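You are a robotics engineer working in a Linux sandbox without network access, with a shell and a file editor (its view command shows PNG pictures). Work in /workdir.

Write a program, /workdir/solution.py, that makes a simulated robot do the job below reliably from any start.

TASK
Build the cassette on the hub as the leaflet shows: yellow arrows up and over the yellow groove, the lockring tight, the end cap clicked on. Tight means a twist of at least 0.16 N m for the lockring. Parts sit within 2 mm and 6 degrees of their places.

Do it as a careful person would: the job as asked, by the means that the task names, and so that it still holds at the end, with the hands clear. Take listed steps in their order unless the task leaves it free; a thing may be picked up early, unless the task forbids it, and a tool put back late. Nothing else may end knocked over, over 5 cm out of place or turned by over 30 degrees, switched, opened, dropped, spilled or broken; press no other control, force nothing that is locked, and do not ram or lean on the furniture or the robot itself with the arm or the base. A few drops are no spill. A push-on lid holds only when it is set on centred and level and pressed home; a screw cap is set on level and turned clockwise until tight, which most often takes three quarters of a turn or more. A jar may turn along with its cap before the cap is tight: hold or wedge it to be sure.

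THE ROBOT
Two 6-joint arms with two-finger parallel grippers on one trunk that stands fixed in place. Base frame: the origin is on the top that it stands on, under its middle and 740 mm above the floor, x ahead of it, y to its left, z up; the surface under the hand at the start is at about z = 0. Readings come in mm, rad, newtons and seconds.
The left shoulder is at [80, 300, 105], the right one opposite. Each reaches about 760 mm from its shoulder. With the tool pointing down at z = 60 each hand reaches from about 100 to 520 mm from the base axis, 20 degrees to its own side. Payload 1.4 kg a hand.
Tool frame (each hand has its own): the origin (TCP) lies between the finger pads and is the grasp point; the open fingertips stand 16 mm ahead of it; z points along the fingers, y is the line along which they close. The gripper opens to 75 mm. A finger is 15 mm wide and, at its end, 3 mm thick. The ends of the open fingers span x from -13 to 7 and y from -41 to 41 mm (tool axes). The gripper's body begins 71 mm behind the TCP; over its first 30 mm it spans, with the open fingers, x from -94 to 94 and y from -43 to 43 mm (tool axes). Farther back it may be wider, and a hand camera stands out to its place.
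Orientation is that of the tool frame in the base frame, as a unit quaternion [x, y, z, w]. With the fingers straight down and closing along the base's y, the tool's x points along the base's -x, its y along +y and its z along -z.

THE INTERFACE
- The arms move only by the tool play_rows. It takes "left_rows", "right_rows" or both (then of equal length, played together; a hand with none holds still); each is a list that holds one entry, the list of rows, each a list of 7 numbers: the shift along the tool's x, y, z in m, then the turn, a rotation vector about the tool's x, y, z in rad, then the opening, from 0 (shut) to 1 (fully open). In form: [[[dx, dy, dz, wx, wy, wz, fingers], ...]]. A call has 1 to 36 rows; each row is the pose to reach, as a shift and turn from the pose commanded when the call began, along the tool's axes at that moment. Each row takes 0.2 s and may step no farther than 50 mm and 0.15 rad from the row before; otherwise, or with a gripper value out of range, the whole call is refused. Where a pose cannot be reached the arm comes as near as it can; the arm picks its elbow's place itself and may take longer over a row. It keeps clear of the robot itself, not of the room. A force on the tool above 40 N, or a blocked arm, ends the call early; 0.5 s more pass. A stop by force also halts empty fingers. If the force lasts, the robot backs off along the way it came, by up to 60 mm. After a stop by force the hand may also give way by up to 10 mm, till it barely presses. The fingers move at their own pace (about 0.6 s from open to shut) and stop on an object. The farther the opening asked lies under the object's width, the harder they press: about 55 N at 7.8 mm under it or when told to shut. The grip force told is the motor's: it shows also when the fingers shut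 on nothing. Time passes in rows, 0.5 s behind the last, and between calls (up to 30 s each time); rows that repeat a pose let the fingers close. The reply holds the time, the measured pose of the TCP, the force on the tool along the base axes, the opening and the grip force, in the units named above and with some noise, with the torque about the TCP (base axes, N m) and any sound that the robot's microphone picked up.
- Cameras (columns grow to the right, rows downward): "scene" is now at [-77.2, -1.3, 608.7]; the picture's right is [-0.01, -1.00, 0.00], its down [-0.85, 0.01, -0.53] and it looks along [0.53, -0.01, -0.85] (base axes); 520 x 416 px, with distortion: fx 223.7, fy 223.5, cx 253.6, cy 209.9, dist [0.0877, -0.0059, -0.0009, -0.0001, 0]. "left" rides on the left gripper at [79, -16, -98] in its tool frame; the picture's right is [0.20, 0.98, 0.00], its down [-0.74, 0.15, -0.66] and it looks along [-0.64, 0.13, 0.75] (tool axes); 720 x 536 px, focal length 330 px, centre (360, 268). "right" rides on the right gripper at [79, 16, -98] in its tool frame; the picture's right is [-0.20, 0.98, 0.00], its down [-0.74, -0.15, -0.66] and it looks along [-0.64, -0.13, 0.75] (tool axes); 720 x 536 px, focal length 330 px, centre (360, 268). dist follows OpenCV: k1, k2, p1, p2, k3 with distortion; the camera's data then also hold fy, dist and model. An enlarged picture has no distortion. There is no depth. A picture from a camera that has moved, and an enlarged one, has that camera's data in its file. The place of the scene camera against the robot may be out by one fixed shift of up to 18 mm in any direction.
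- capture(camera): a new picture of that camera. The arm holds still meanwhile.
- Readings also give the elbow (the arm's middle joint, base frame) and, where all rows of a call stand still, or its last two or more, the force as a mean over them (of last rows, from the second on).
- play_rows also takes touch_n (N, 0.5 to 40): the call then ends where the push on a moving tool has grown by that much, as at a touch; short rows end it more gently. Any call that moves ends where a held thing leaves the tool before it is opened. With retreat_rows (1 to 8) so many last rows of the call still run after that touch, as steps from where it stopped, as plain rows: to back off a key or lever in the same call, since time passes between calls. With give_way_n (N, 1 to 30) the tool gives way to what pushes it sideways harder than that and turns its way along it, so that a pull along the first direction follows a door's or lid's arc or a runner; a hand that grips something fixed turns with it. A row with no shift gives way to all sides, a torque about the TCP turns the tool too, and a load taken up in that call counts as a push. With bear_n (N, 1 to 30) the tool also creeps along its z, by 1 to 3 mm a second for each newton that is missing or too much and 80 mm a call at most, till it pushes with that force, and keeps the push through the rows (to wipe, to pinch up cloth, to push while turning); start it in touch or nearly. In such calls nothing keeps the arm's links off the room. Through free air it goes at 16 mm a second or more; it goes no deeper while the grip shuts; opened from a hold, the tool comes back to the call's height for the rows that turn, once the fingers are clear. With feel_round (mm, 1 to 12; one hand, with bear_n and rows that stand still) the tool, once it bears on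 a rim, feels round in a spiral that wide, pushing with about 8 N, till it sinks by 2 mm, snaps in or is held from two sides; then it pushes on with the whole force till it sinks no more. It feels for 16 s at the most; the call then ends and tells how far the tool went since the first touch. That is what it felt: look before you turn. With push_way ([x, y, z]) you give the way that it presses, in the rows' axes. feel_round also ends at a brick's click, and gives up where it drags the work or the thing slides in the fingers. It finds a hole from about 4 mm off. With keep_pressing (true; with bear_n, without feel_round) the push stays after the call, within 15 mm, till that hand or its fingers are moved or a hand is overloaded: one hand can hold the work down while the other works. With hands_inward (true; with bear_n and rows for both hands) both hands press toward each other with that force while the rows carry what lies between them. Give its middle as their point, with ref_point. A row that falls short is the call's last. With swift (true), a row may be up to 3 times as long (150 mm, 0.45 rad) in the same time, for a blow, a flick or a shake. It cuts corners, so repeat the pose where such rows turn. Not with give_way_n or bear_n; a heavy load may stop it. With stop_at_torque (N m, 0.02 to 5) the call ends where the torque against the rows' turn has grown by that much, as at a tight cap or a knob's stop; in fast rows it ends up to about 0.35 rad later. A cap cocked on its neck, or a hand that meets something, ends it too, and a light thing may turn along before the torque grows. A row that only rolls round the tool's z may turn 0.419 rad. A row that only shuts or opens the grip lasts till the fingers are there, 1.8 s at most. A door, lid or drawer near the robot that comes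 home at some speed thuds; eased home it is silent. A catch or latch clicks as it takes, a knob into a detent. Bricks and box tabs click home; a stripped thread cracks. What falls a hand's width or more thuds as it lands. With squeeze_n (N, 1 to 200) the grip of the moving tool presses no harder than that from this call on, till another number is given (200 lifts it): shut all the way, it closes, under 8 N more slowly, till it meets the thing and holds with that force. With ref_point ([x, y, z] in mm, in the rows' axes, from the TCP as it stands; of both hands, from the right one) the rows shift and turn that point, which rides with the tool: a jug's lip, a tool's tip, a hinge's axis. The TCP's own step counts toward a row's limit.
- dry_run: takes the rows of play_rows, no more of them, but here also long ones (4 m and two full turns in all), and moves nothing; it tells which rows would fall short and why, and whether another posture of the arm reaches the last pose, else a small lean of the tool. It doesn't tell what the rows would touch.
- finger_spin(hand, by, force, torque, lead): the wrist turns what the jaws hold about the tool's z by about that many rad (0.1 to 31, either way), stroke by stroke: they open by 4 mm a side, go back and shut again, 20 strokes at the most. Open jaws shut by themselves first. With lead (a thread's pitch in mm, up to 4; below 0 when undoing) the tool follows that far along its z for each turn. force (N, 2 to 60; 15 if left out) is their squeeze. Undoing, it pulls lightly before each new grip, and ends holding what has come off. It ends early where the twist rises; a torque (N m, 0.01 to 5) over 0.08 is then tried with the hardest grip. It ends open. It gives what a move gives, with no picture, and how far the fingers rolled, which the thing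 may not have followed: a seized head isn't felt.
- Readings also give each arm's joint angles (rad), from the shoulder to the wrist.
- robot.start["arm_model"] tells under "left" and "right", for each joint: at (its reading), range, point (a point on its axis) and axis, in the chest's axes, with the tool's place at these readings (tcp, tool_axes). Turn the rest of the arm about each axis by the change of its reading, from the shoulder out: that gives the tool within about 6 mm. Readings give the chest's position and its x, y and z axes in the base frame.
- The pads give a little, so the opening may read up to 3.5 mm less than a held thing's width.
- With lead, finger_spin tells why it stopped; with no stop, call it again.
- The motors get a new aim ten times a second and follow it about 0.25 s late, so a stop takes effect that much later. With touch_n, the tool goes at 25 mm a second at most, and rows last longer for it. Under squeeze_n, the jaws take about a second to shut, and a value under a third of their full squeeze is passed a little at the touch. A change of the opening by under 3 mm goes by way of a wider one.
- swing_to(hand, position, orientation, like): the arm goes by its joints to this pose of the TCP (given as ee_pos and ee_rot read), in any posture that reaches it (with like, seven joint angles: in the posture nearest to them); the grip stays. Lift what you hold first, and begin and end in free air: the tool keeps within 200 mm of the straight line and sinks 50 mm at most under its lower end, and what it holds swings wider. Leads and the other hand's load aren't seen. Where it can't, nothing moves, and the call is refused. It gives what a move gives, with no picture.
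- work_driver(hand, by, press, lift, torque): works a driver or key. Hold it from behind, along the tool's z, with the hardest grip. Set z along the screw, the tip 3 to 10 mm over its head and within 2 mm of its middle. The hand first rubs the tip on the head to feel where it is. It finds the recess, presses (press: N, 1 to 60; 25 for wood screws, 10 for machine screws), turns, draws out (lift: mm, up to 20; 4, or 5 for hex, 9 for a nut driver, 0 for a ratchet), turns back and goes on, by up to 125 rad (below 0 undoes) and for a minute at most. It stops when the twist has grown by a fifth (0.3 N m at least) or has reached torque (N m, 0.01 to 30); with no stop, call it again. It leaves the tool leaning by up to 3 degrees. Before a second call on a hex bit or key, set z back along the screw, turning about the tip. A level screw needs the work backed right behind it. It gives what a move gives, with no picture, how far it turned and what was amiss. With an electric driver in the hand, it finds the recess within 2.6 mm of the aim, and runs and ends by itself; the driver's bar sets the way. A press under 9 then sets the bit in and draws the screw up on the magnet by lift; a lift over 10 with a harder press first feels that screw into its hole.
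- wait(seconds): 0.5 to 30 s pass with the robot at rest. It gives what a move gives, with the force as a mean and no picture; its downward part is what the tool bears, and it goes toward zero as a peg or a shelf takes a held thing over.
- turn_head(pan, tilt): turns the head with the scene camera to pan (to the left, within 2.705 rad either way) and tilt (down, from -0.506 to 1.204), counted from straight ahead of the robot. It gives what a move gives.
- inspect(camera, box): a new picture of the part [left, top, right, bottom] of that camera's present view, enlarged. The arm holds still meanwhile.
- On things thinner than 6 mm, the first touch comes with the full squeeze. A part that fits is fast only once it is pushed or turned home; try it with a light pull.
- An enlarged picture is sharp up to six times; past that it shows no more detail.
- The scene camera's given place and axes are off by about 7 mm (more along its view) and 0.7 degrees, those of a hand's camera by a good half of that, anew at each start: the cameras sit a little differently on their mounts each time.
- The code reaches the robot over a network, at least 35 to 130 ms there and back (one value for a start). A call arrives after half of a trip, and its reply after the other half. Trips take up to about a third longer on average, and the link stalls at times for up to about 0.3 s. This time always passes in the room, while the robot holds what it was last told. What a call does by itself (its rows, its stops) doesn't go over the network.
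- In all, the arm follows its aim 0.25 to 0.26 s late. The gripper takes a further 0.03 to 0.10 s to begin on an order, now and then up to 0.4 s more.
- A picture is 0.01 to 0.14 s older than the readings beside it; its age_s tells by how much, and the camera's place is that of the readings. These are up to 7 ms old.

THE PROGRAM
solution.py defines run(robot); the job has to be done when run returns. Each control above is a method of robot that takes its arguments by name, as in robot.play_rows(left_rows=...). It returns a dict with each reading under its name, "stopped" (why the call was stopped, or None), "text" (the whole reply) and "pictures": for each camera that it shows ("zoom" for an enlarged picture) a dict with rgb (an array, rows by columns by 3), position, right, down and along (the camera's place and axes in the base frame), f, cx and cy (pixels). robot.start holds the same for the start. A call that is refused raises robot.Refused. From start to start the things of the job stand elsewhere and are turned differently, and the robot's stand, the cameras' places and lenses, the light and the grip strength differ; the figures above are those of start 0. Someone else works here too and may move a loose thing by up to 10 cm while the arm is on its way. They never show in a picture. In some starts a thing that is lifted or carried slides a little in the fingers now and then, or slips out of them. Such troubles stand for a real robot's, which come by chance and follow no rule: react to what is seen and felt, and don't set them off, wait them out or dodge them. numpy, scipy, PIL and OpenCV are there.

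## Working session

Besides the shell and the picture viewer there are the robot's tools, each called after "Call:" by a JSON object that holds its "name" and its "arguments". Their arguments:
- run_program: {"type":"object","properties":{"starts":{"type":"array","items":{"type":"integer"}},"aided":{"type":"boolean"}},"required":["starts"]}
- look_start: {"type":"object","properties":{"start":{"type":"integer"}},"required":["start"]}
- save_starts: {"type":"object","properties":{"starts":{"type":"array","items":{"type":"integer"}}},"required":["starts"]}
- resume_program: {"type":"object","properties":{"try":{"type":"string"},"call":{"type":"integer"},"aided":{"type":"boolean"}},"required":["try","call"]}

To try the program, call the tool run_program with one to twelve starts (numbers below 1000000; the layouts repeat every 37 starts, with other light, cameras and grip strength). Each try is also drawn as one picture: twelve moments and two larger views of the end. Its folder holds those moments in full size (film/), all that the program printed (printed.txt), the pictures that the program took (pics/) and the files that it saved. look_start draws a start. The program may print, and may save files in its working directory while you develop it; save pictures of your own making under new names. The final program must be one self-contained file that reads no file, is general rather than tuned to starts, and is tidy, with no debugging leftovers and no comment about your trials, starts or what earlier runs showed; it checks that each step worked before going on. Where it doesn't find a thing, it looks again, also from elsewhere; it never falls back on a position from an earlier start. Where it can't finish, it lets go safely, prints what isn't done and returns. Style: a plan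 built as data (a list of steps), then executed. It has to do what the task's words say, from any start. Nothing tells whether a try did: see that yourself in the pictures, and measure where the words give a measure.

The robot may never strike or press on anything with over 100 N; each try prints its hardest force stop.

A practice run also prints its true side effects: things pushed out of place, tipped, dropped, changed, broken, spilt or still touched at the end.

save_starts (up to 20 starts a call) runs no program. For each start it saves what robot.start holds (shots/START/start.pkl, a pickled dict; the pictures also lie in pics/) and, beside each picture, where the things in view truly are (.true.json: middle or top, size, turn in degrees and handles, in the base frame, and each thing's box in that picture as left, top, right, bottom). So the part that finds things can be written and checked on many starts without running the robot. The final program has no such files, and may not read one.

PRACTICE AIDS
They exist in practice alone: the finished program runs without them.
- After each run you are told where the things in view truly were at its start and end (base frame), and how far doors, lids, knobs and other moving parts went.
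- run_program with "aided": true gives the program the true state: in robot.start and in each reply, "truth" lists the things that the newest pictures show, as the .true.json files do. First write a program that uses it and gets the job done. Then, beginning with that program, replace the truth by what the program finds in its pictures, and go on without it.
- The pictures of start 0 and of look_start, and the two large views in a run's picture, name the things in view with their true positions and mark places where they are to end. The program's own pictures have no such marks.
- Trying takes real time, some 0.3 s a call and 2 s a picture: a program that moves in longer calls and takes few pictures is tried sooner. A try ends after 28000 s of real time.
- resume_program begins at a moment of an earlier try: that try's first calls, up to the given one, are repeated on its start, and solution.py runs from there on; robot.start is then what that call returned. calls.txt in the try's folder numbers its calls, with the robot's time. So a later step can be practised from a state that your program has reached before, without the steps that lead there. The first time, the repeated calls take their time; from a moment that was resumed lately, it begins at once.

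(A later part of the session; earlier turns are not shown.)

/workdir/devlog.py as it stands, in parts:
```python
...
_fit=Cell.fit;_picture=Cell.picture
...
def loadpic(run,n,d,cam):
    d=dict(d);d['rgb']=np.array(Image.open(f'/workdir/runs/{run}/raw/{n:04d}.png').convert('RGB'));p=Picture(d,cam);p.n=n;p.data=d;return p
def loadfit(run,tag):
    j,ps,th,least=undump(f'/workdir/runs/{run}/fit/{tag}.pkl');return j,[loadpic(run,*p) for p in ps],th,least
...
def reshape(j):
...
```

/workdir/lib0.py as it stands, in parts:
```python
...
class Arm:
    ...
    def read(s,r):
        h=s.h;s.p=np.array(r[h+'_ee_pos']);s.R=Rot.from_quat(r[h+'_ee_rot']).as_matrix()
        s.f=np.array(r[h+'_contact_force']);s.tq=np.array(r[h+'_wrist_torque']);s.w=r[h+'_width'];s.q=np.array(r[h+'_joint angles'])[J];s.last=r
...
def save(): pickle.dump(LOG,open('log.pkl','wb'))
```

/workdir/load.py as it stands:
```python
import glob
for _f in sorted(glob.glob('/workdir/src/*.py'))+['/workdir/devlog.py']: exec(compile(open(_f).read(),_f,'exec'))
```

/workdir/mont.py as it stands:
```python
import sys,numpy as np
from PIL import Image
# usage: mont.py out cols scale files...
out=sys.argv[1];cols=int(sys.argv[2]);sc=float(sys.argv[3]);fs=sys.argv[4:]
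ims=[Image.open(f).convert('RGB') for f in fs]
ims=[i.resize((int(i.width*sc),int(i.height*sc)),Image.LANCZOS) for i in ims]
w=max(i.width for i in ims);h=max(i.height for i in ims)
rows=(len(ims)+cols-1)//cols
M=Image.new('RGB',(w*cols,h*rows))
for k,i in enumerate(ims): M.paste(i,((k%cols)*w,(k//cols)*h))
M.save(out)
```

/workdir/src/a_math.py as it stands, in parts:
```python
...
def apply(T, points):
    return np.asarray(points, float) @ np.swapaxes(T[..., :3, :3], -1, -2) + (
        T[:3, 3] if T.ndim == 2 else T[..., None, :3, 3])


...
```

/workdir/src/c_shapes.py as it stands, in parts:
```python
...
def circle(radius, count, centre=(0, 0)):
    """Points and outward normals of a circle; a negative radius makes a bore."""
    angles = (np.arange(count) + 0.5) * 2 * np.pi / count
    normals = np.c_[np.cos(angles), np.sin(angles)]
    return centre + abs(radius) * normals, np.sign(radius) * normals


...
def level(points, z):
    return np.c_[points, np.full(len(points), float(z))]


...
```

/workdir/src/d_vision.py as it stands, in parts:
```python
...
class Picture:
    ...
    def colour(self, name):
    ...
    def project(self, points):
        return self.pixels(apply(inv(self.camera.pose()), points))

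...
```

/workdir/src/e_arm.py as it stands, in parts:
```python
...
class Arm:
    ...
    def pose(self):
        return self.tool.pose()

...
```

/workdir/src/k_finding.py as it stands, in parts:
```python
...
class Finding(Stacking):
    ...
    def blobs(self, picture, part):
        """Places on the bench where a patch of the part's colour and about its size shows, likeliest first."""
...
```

View /tmp/m1.png

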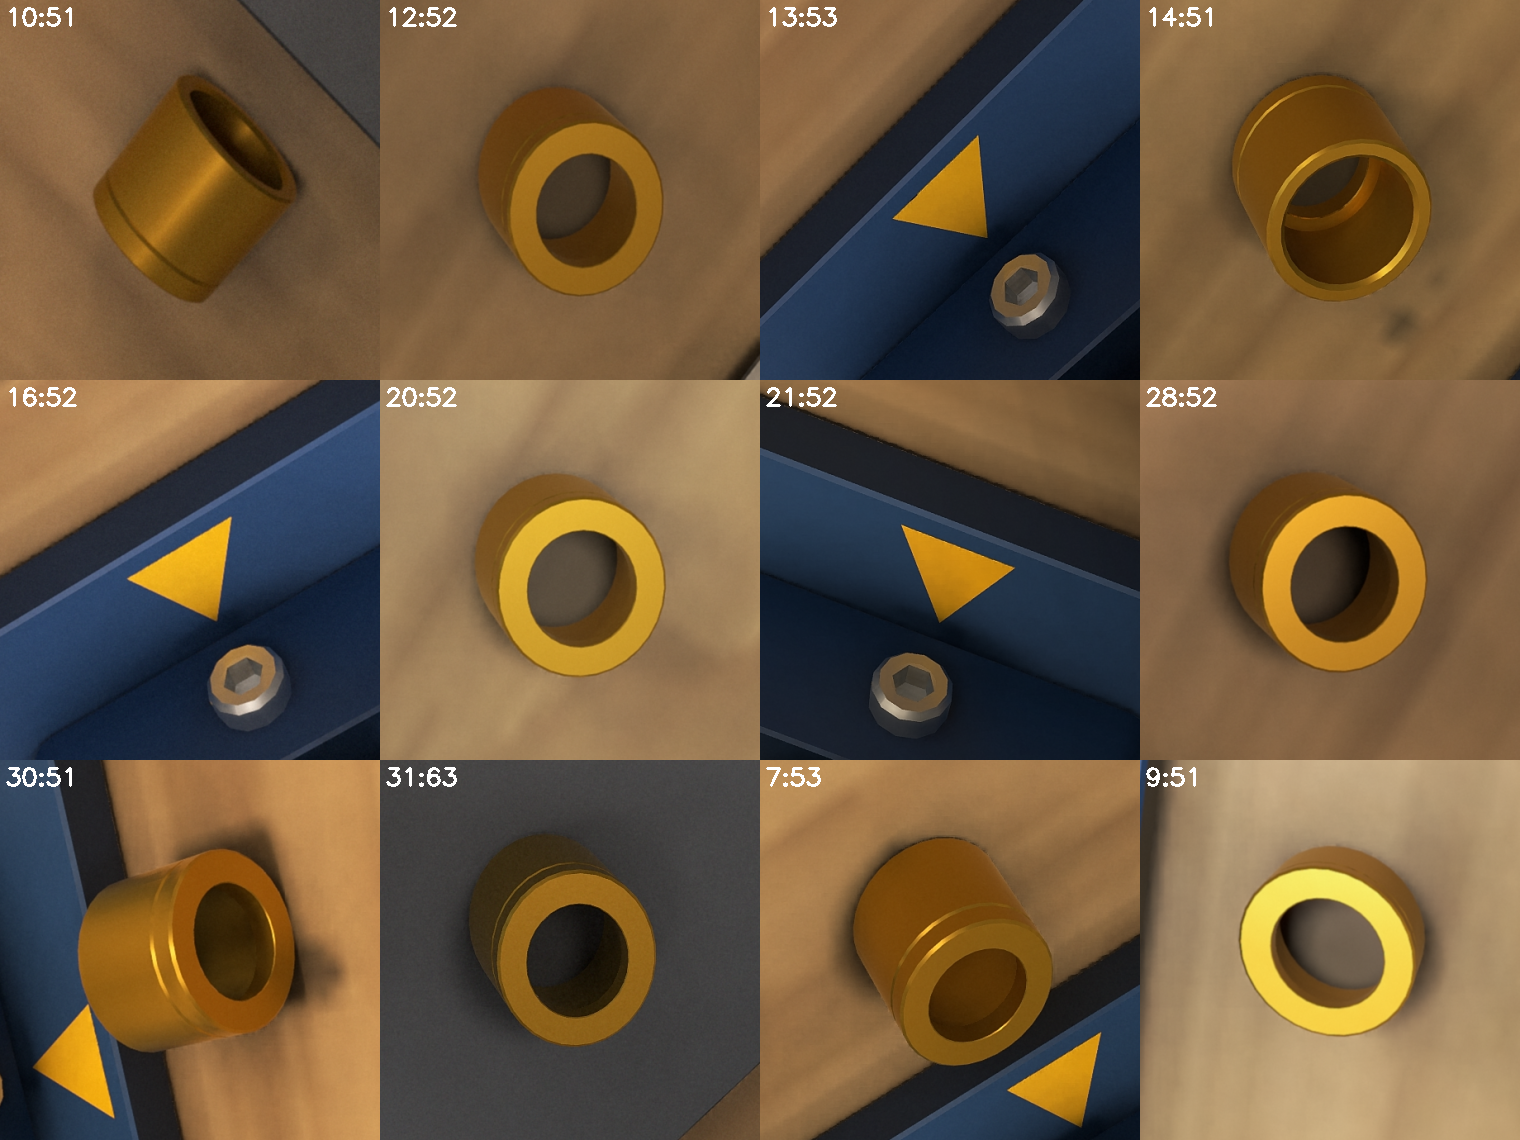

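View /tmp/m.png

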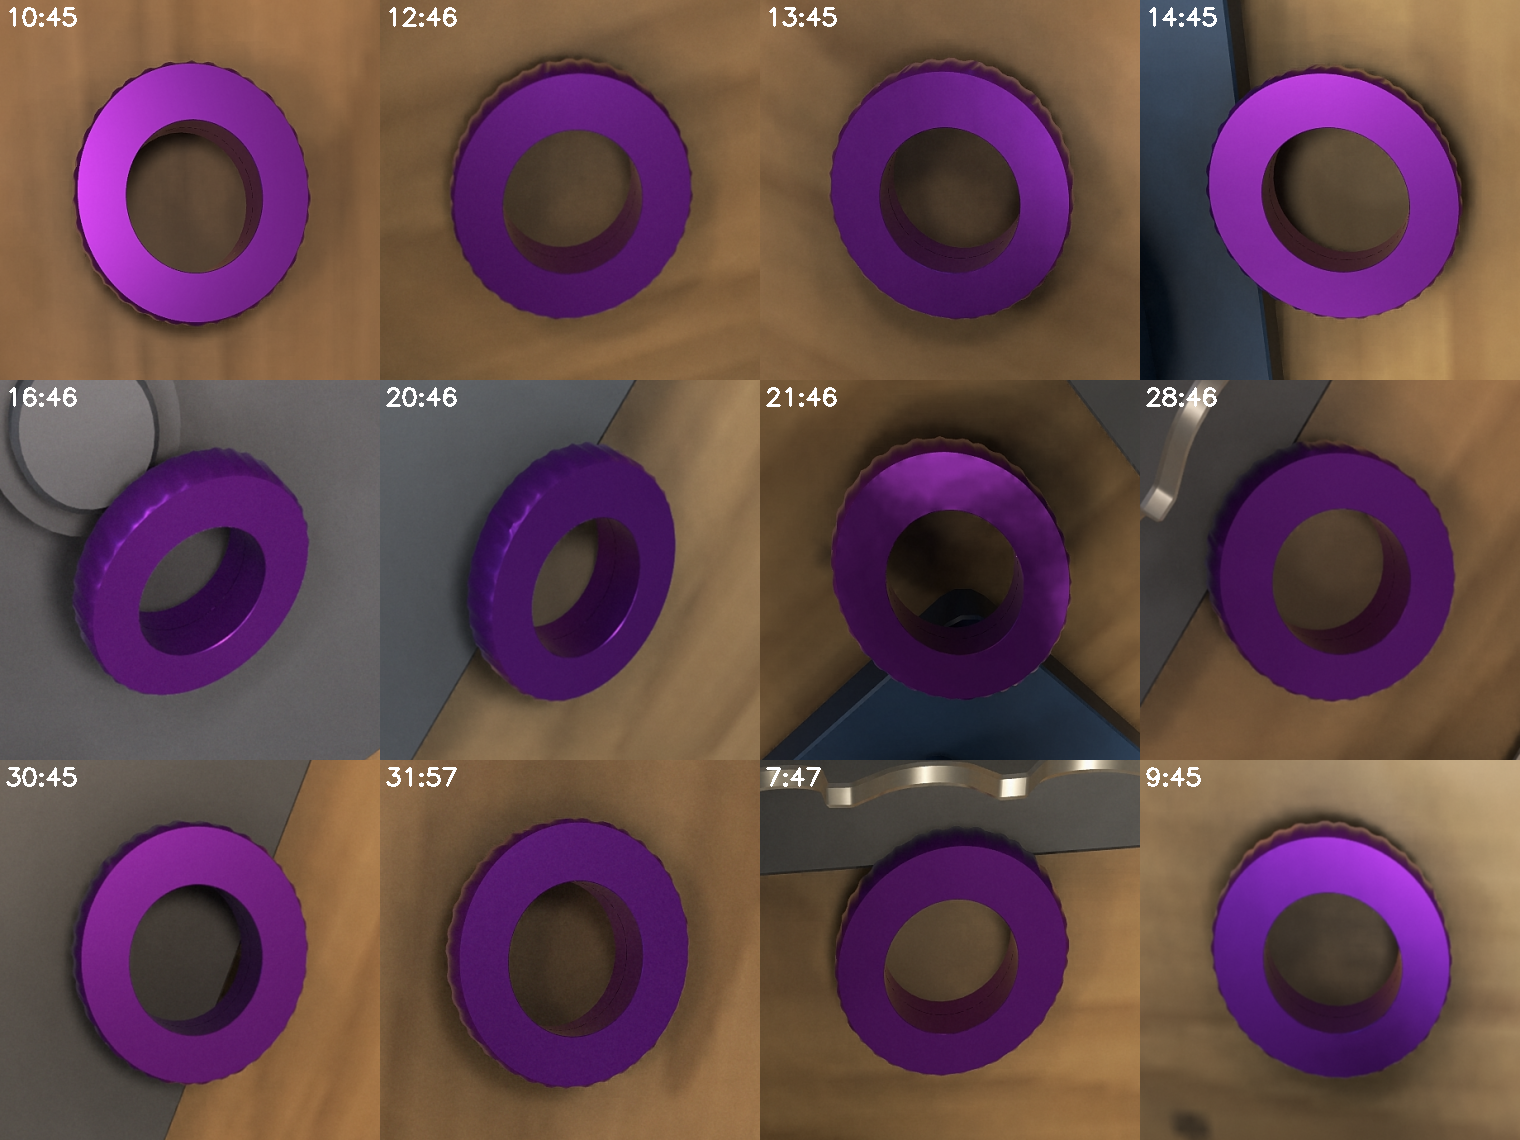

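```bash
cd /workdir; python mont.py /tmp/m.png 3 0.75 runs/019_start13/raw/0048.png runs/019_start13/raw/0060.png runs/019_start13/raw/0062.png runs/019_start21/raw/0049.png runs/019_start21/raw/0059.png runs/019_start21/raw/0065.png
```

```text
(no output)
```

View /tmp/m.png

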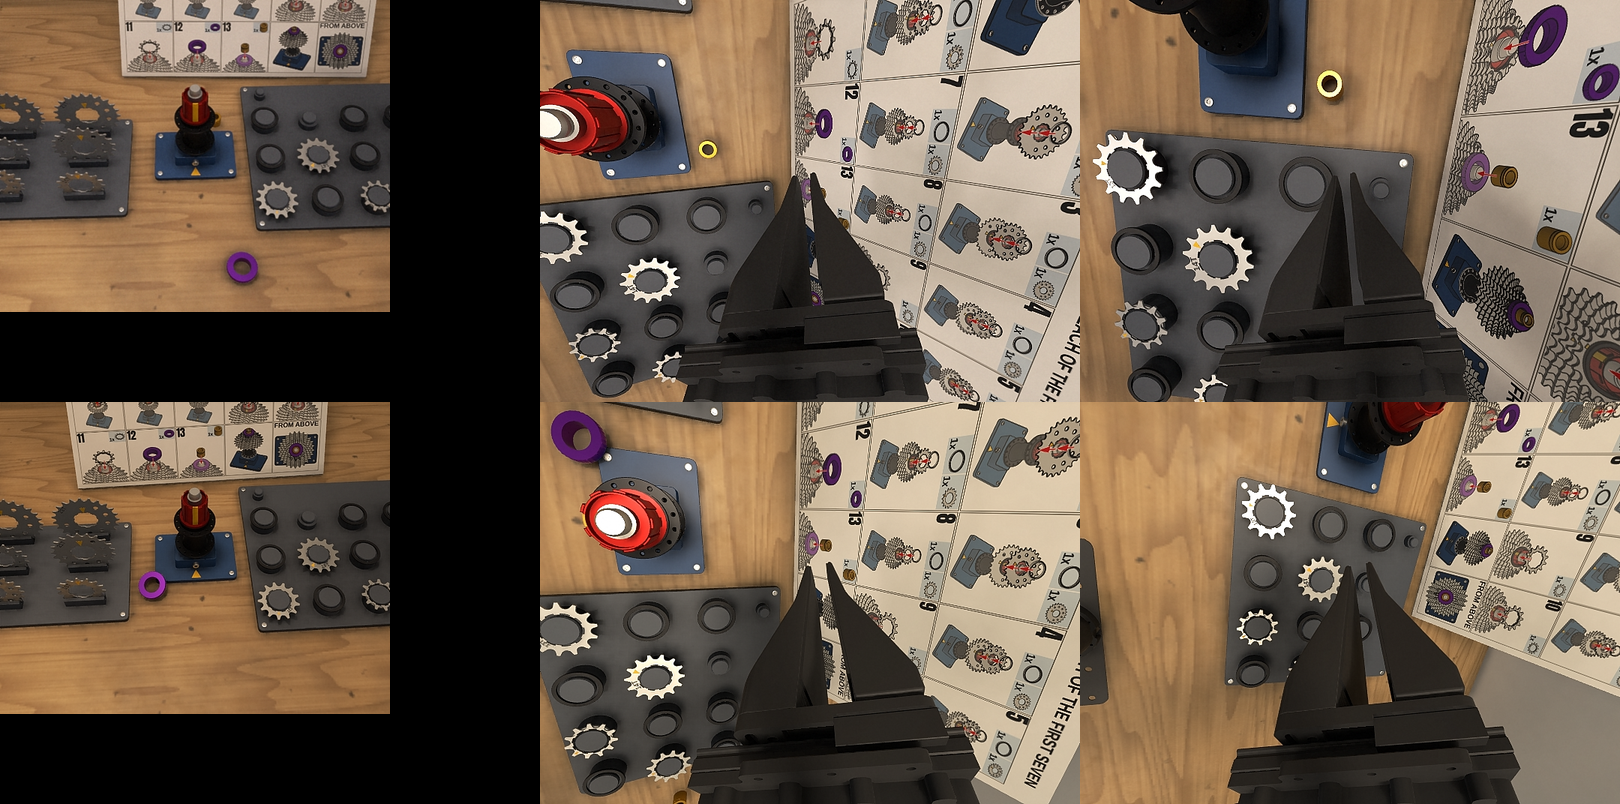

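```bash
cd /workdir; cat > t5.py <<'E'
exec(open('load.py').read())
class Job(Finding): pass
T=[]
for run,tags in(('019_start13',['0060','0062']),('019_start21',['0059','0061','0065'])):
  for tag in tags:
    j,ps,th,least=loadfit(run,tag);reshape(j);_fit(j,ps,th);p=ps[0];part=j.parts['end cap']
    print(run,tag,[b.round() for b in j.blobs(p,part)],p.camera.gains)
    T.append(np.vstack([p.rgb,np.dstack([p.colour('yellow')*255]*3).astype(np.uint8)]))
im=loadpic('019_start13',62,ps[0].data,ps[0].camera).rgb
print(im[112,320:346:2])
Image.fromarray(cv2.resize(np.hstack(T[1:4]),None,fx=.7,fy=.7)).save('/tmp/m.png')
E
python t5.py
```

```text
019_start13 0060 [array([407., -65.,  10.])] [1.1  1.14 1.06]
019_start13 0062 [] [1.1  1.14 1.06]
019_start21 0059 [] [1.05 1.11 1.1 ]
019_start21 0061 [] [1.05 1.11 1.1 ]
019_start21 0065 [array([314., -28.,  17.])] [1.05 1.11 1.1 ]
[[255 255 151]
 [ 23  10   0]
 [ 48  26   8]
 [ 30  13   2]
 [ 30  17   8]
 [ 32  17  11]
 [ 39  26  17]
 [ 47  33  23]
 [ 60  46  32]
 [ 61  44  30]
 [ 65  46  32]
 [ 36  13   0]
 [255 255 191]]
```

View /tmp/m.png

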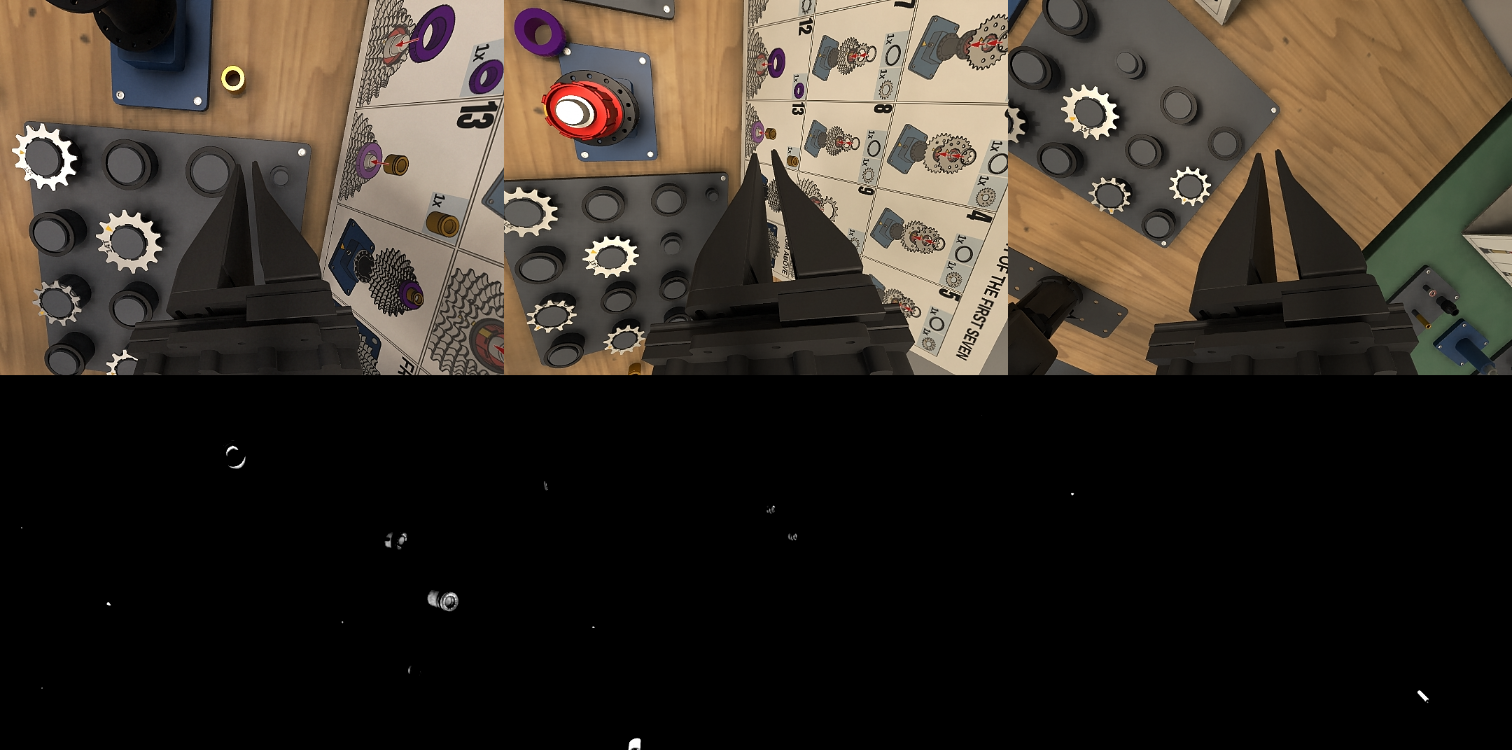

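```bash
cd /workdir; python mont.py /tmp/m1.png 2 1.5 shots/21/pics/000_scene.png shots/21/pics/000_right.png; grep -n "fit\|find" runs/019_start21/dev.txt | grep -v "REJ\|end cap q" | tail -32 | cut -c1-90; grep -c . runs/019_start21/calls.txt; sed -n 46,60p runs/019_start21/calls.txt | cut -c1-170
```

```text
26:31 fit ['leftx1.0'] OK hub q0.52 d26.6/3.4 freehub q0.56 d20.3/3.4 tray q0.68 d35.0/3.4
28:33 fit ['leftx1.0'] OK rack q0.79 d4.4/0.7 t0.2
30:35 fit ['leftx1.0'] OK hub q0.64 d5.3/0.5 freehub q0.57 d4.6/0.5 tray q0.69 d6.6/0.5 ra
31:36 fit ['leftx3.5'] OK freehub q0.51 d0.4/0.0 hub q0.57 d0.4/0.0 t0.2
33:38 fit ['leftx1.0'] OK hub q0.64 d4.4/1.1 freehub q0.55 d3.1/1.1 tray q0.75 d7.4/1.1 ra
34:39 fit ['leftx3.4'] OK freehub q0.48 d0.3/0.0 hub q0.55 d0.3/0.0 t0.1
44:40 >> find lockring t 76.5
49:45 fit ['rightx1.0'] OK hub q0.49 d1.8/0.2 tray q0.64 d1.6/0.2 rack q0.63 d1.9/0.2 t0.3
51:46 fit ['rightx3.3'] OK lockring q0.58 d4.9/18.7 t0.3
52:46 >> find end cap t 84.8
57:51 fit ['rightx1.0'] OK hub q0.55 d2.1/0.4 freehub q0.52 d1.7/0.4 tray q0.63 d2.1/0.4 r
79:56 fit ['rightx1.0'] OK hub q0.60 d0.7/0.1 freehub q0.47 d0.6/0.1 tray q0.63 d0.5/0.1 r
100:59 fit ['rightx1.0'] OK hub q0.69 d1.8/0.2 freehub q0.66 d1.7/0.2 tray q0.79 d1.7/0.2 
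102:61 fit ['rightx1.0'] OK tray q0.80 d2.4/0.3 t0.7
104:63 fit ['leftx1.0'] OK hub q0.75 d8.1/0.9 rack q0.69 d5.9/0.9 t0.4
106:65 fit ['rightx1.0'] OK hub q0.73 d1.2/0.2 freehub q0.66 d1.2/0.2 tray q0.82 d0.7/0.2 
109:67 fit ['rightx1.0'] OK hub q0.50 d2.2/0.3 freehub q0.59 d2.1/0.3 tray q0.61 d1.4/0.3 
130:70 fit ['rightx1.0'] OK tray q0.85 d2.0/0.3 t0.5
132:72 fit ['leftx1.0'] OK rack q0.69 d5.3/0.7 t0.4
134:74 fit ['rightx1.0'] OK tray q0.82 d1.1/0.2 t0.3
135:75 fit ['rightx4.1'] OK 14-tooth  q0.64 d0.1/0.0 tray q0.69 d0.1/0.0 t0.3
136:76 fit ['rightx3.2'] OK 13-tooth  q0.66 d0.2/0.1 tray q0.69 d0.0/0.0 t1.0
137:77 fit ['rightx6.0'] OK 12-tooth  q0.62 d0.1/0.1 tray q0.63 d0.0/0.0 t0.2
138:78 fit ['rightx6.0'] OK 11-tooth  q0.64 d0.3/0.1 tray q0.64 d0.1/0.1 t0.2
140:80 fit ['leftx1.0'] OK rack q0.62 d5.7/1.0 t0.3
141:81 fit ['leftx4.1'] OK 25-tooth  q0.60 d3.1/0.7 t0.2
142:82 fit ['leftx3.5'] OK 23-tooth  q0.56 d1.9/1.3 t0.2
143:82 fit ['leftx3.5'] OK 23-tooth  q0.54 d0.2/3.5 t0.2
144:83 fit ['leftx3.1'] OK 21-tooth  q0.53 d2.1/1.2 t0.2
145:84 fit ['leftx3.7'] OK 19-tooth  q0.42 d2.3/0.9 rack q0.52 d0.7/0.2 t0.2
146:85 fit ['leftx4.9'] OK 17-tooth  q0.50 d1.3/1.1 t0.2
147:86 fit ['leftx3.2'] OK 15-tooth  q0.46 d1.2/1.3 rack q0.81 d0.3/0.2 t0.2
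86
46 85.4 s inspect
47 93.0 s play_rows
48 93.8 s play_rows
49 93.9 s inspect
50 102.1 s play_rows
51 102.1 s inspect
52 102.8 s inspect
53 107.7 s inspect
54 107.9 s inspect
55 108.9 s play_rows
56 109.0 s inspect
57 109.5 s inspect
58 119.2 s play_rows
59 119.2 s inspect
60 122.9 s play_rows
```

```bash
cd /workdir; cat > t5.py <<'E'
exec(open('load.py').read())
class Job(Finding): pass
T=[]
for run,tag in(('019_start30','0050'),('019_start9','0050'),('019_start13','0062'),('019_start7','0052')):
    j,ps,th,least=loadfit(run,tag);reshape(j);_fit(j,ps,th);p=ps[0];S=j.stand.pose()
    c=p.project(apply(S,(0,0,40)));k=3;x0,y0=np.clip(c-130,0,p.size-260).astype(int)
    im=cv2.resize((255*(p.rgb[y0:y0+260,x0:x0+260]/255.)**.5).astype(np.uint8),None,fx=k,fy=k,interpolation=cv2.INTER_CUBIC)
    def line(P,col): cv2.polylines(im,[((p.project(apply(S,P))-(x0,y0))*k).astype(np.int32)],True,col,1,cv2.LINE_AA)
    for z,col in((7.7,(255,255,0)),(30,(0,255,0))): line(level(np.array([(-25,-30),(25,-30),(25,30),(-25,30)]),z),col)
    line(level(circle(29,40)[0],45),(255,0,255))
    T.append(im)
Image.fromarray(np.vstack([np.hstack(T[:2]),np.hstack(T[2:])])).resize((1200,1200)).save('/tmp/m.png')
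E
python t5.py
```

```text
(no output)
```

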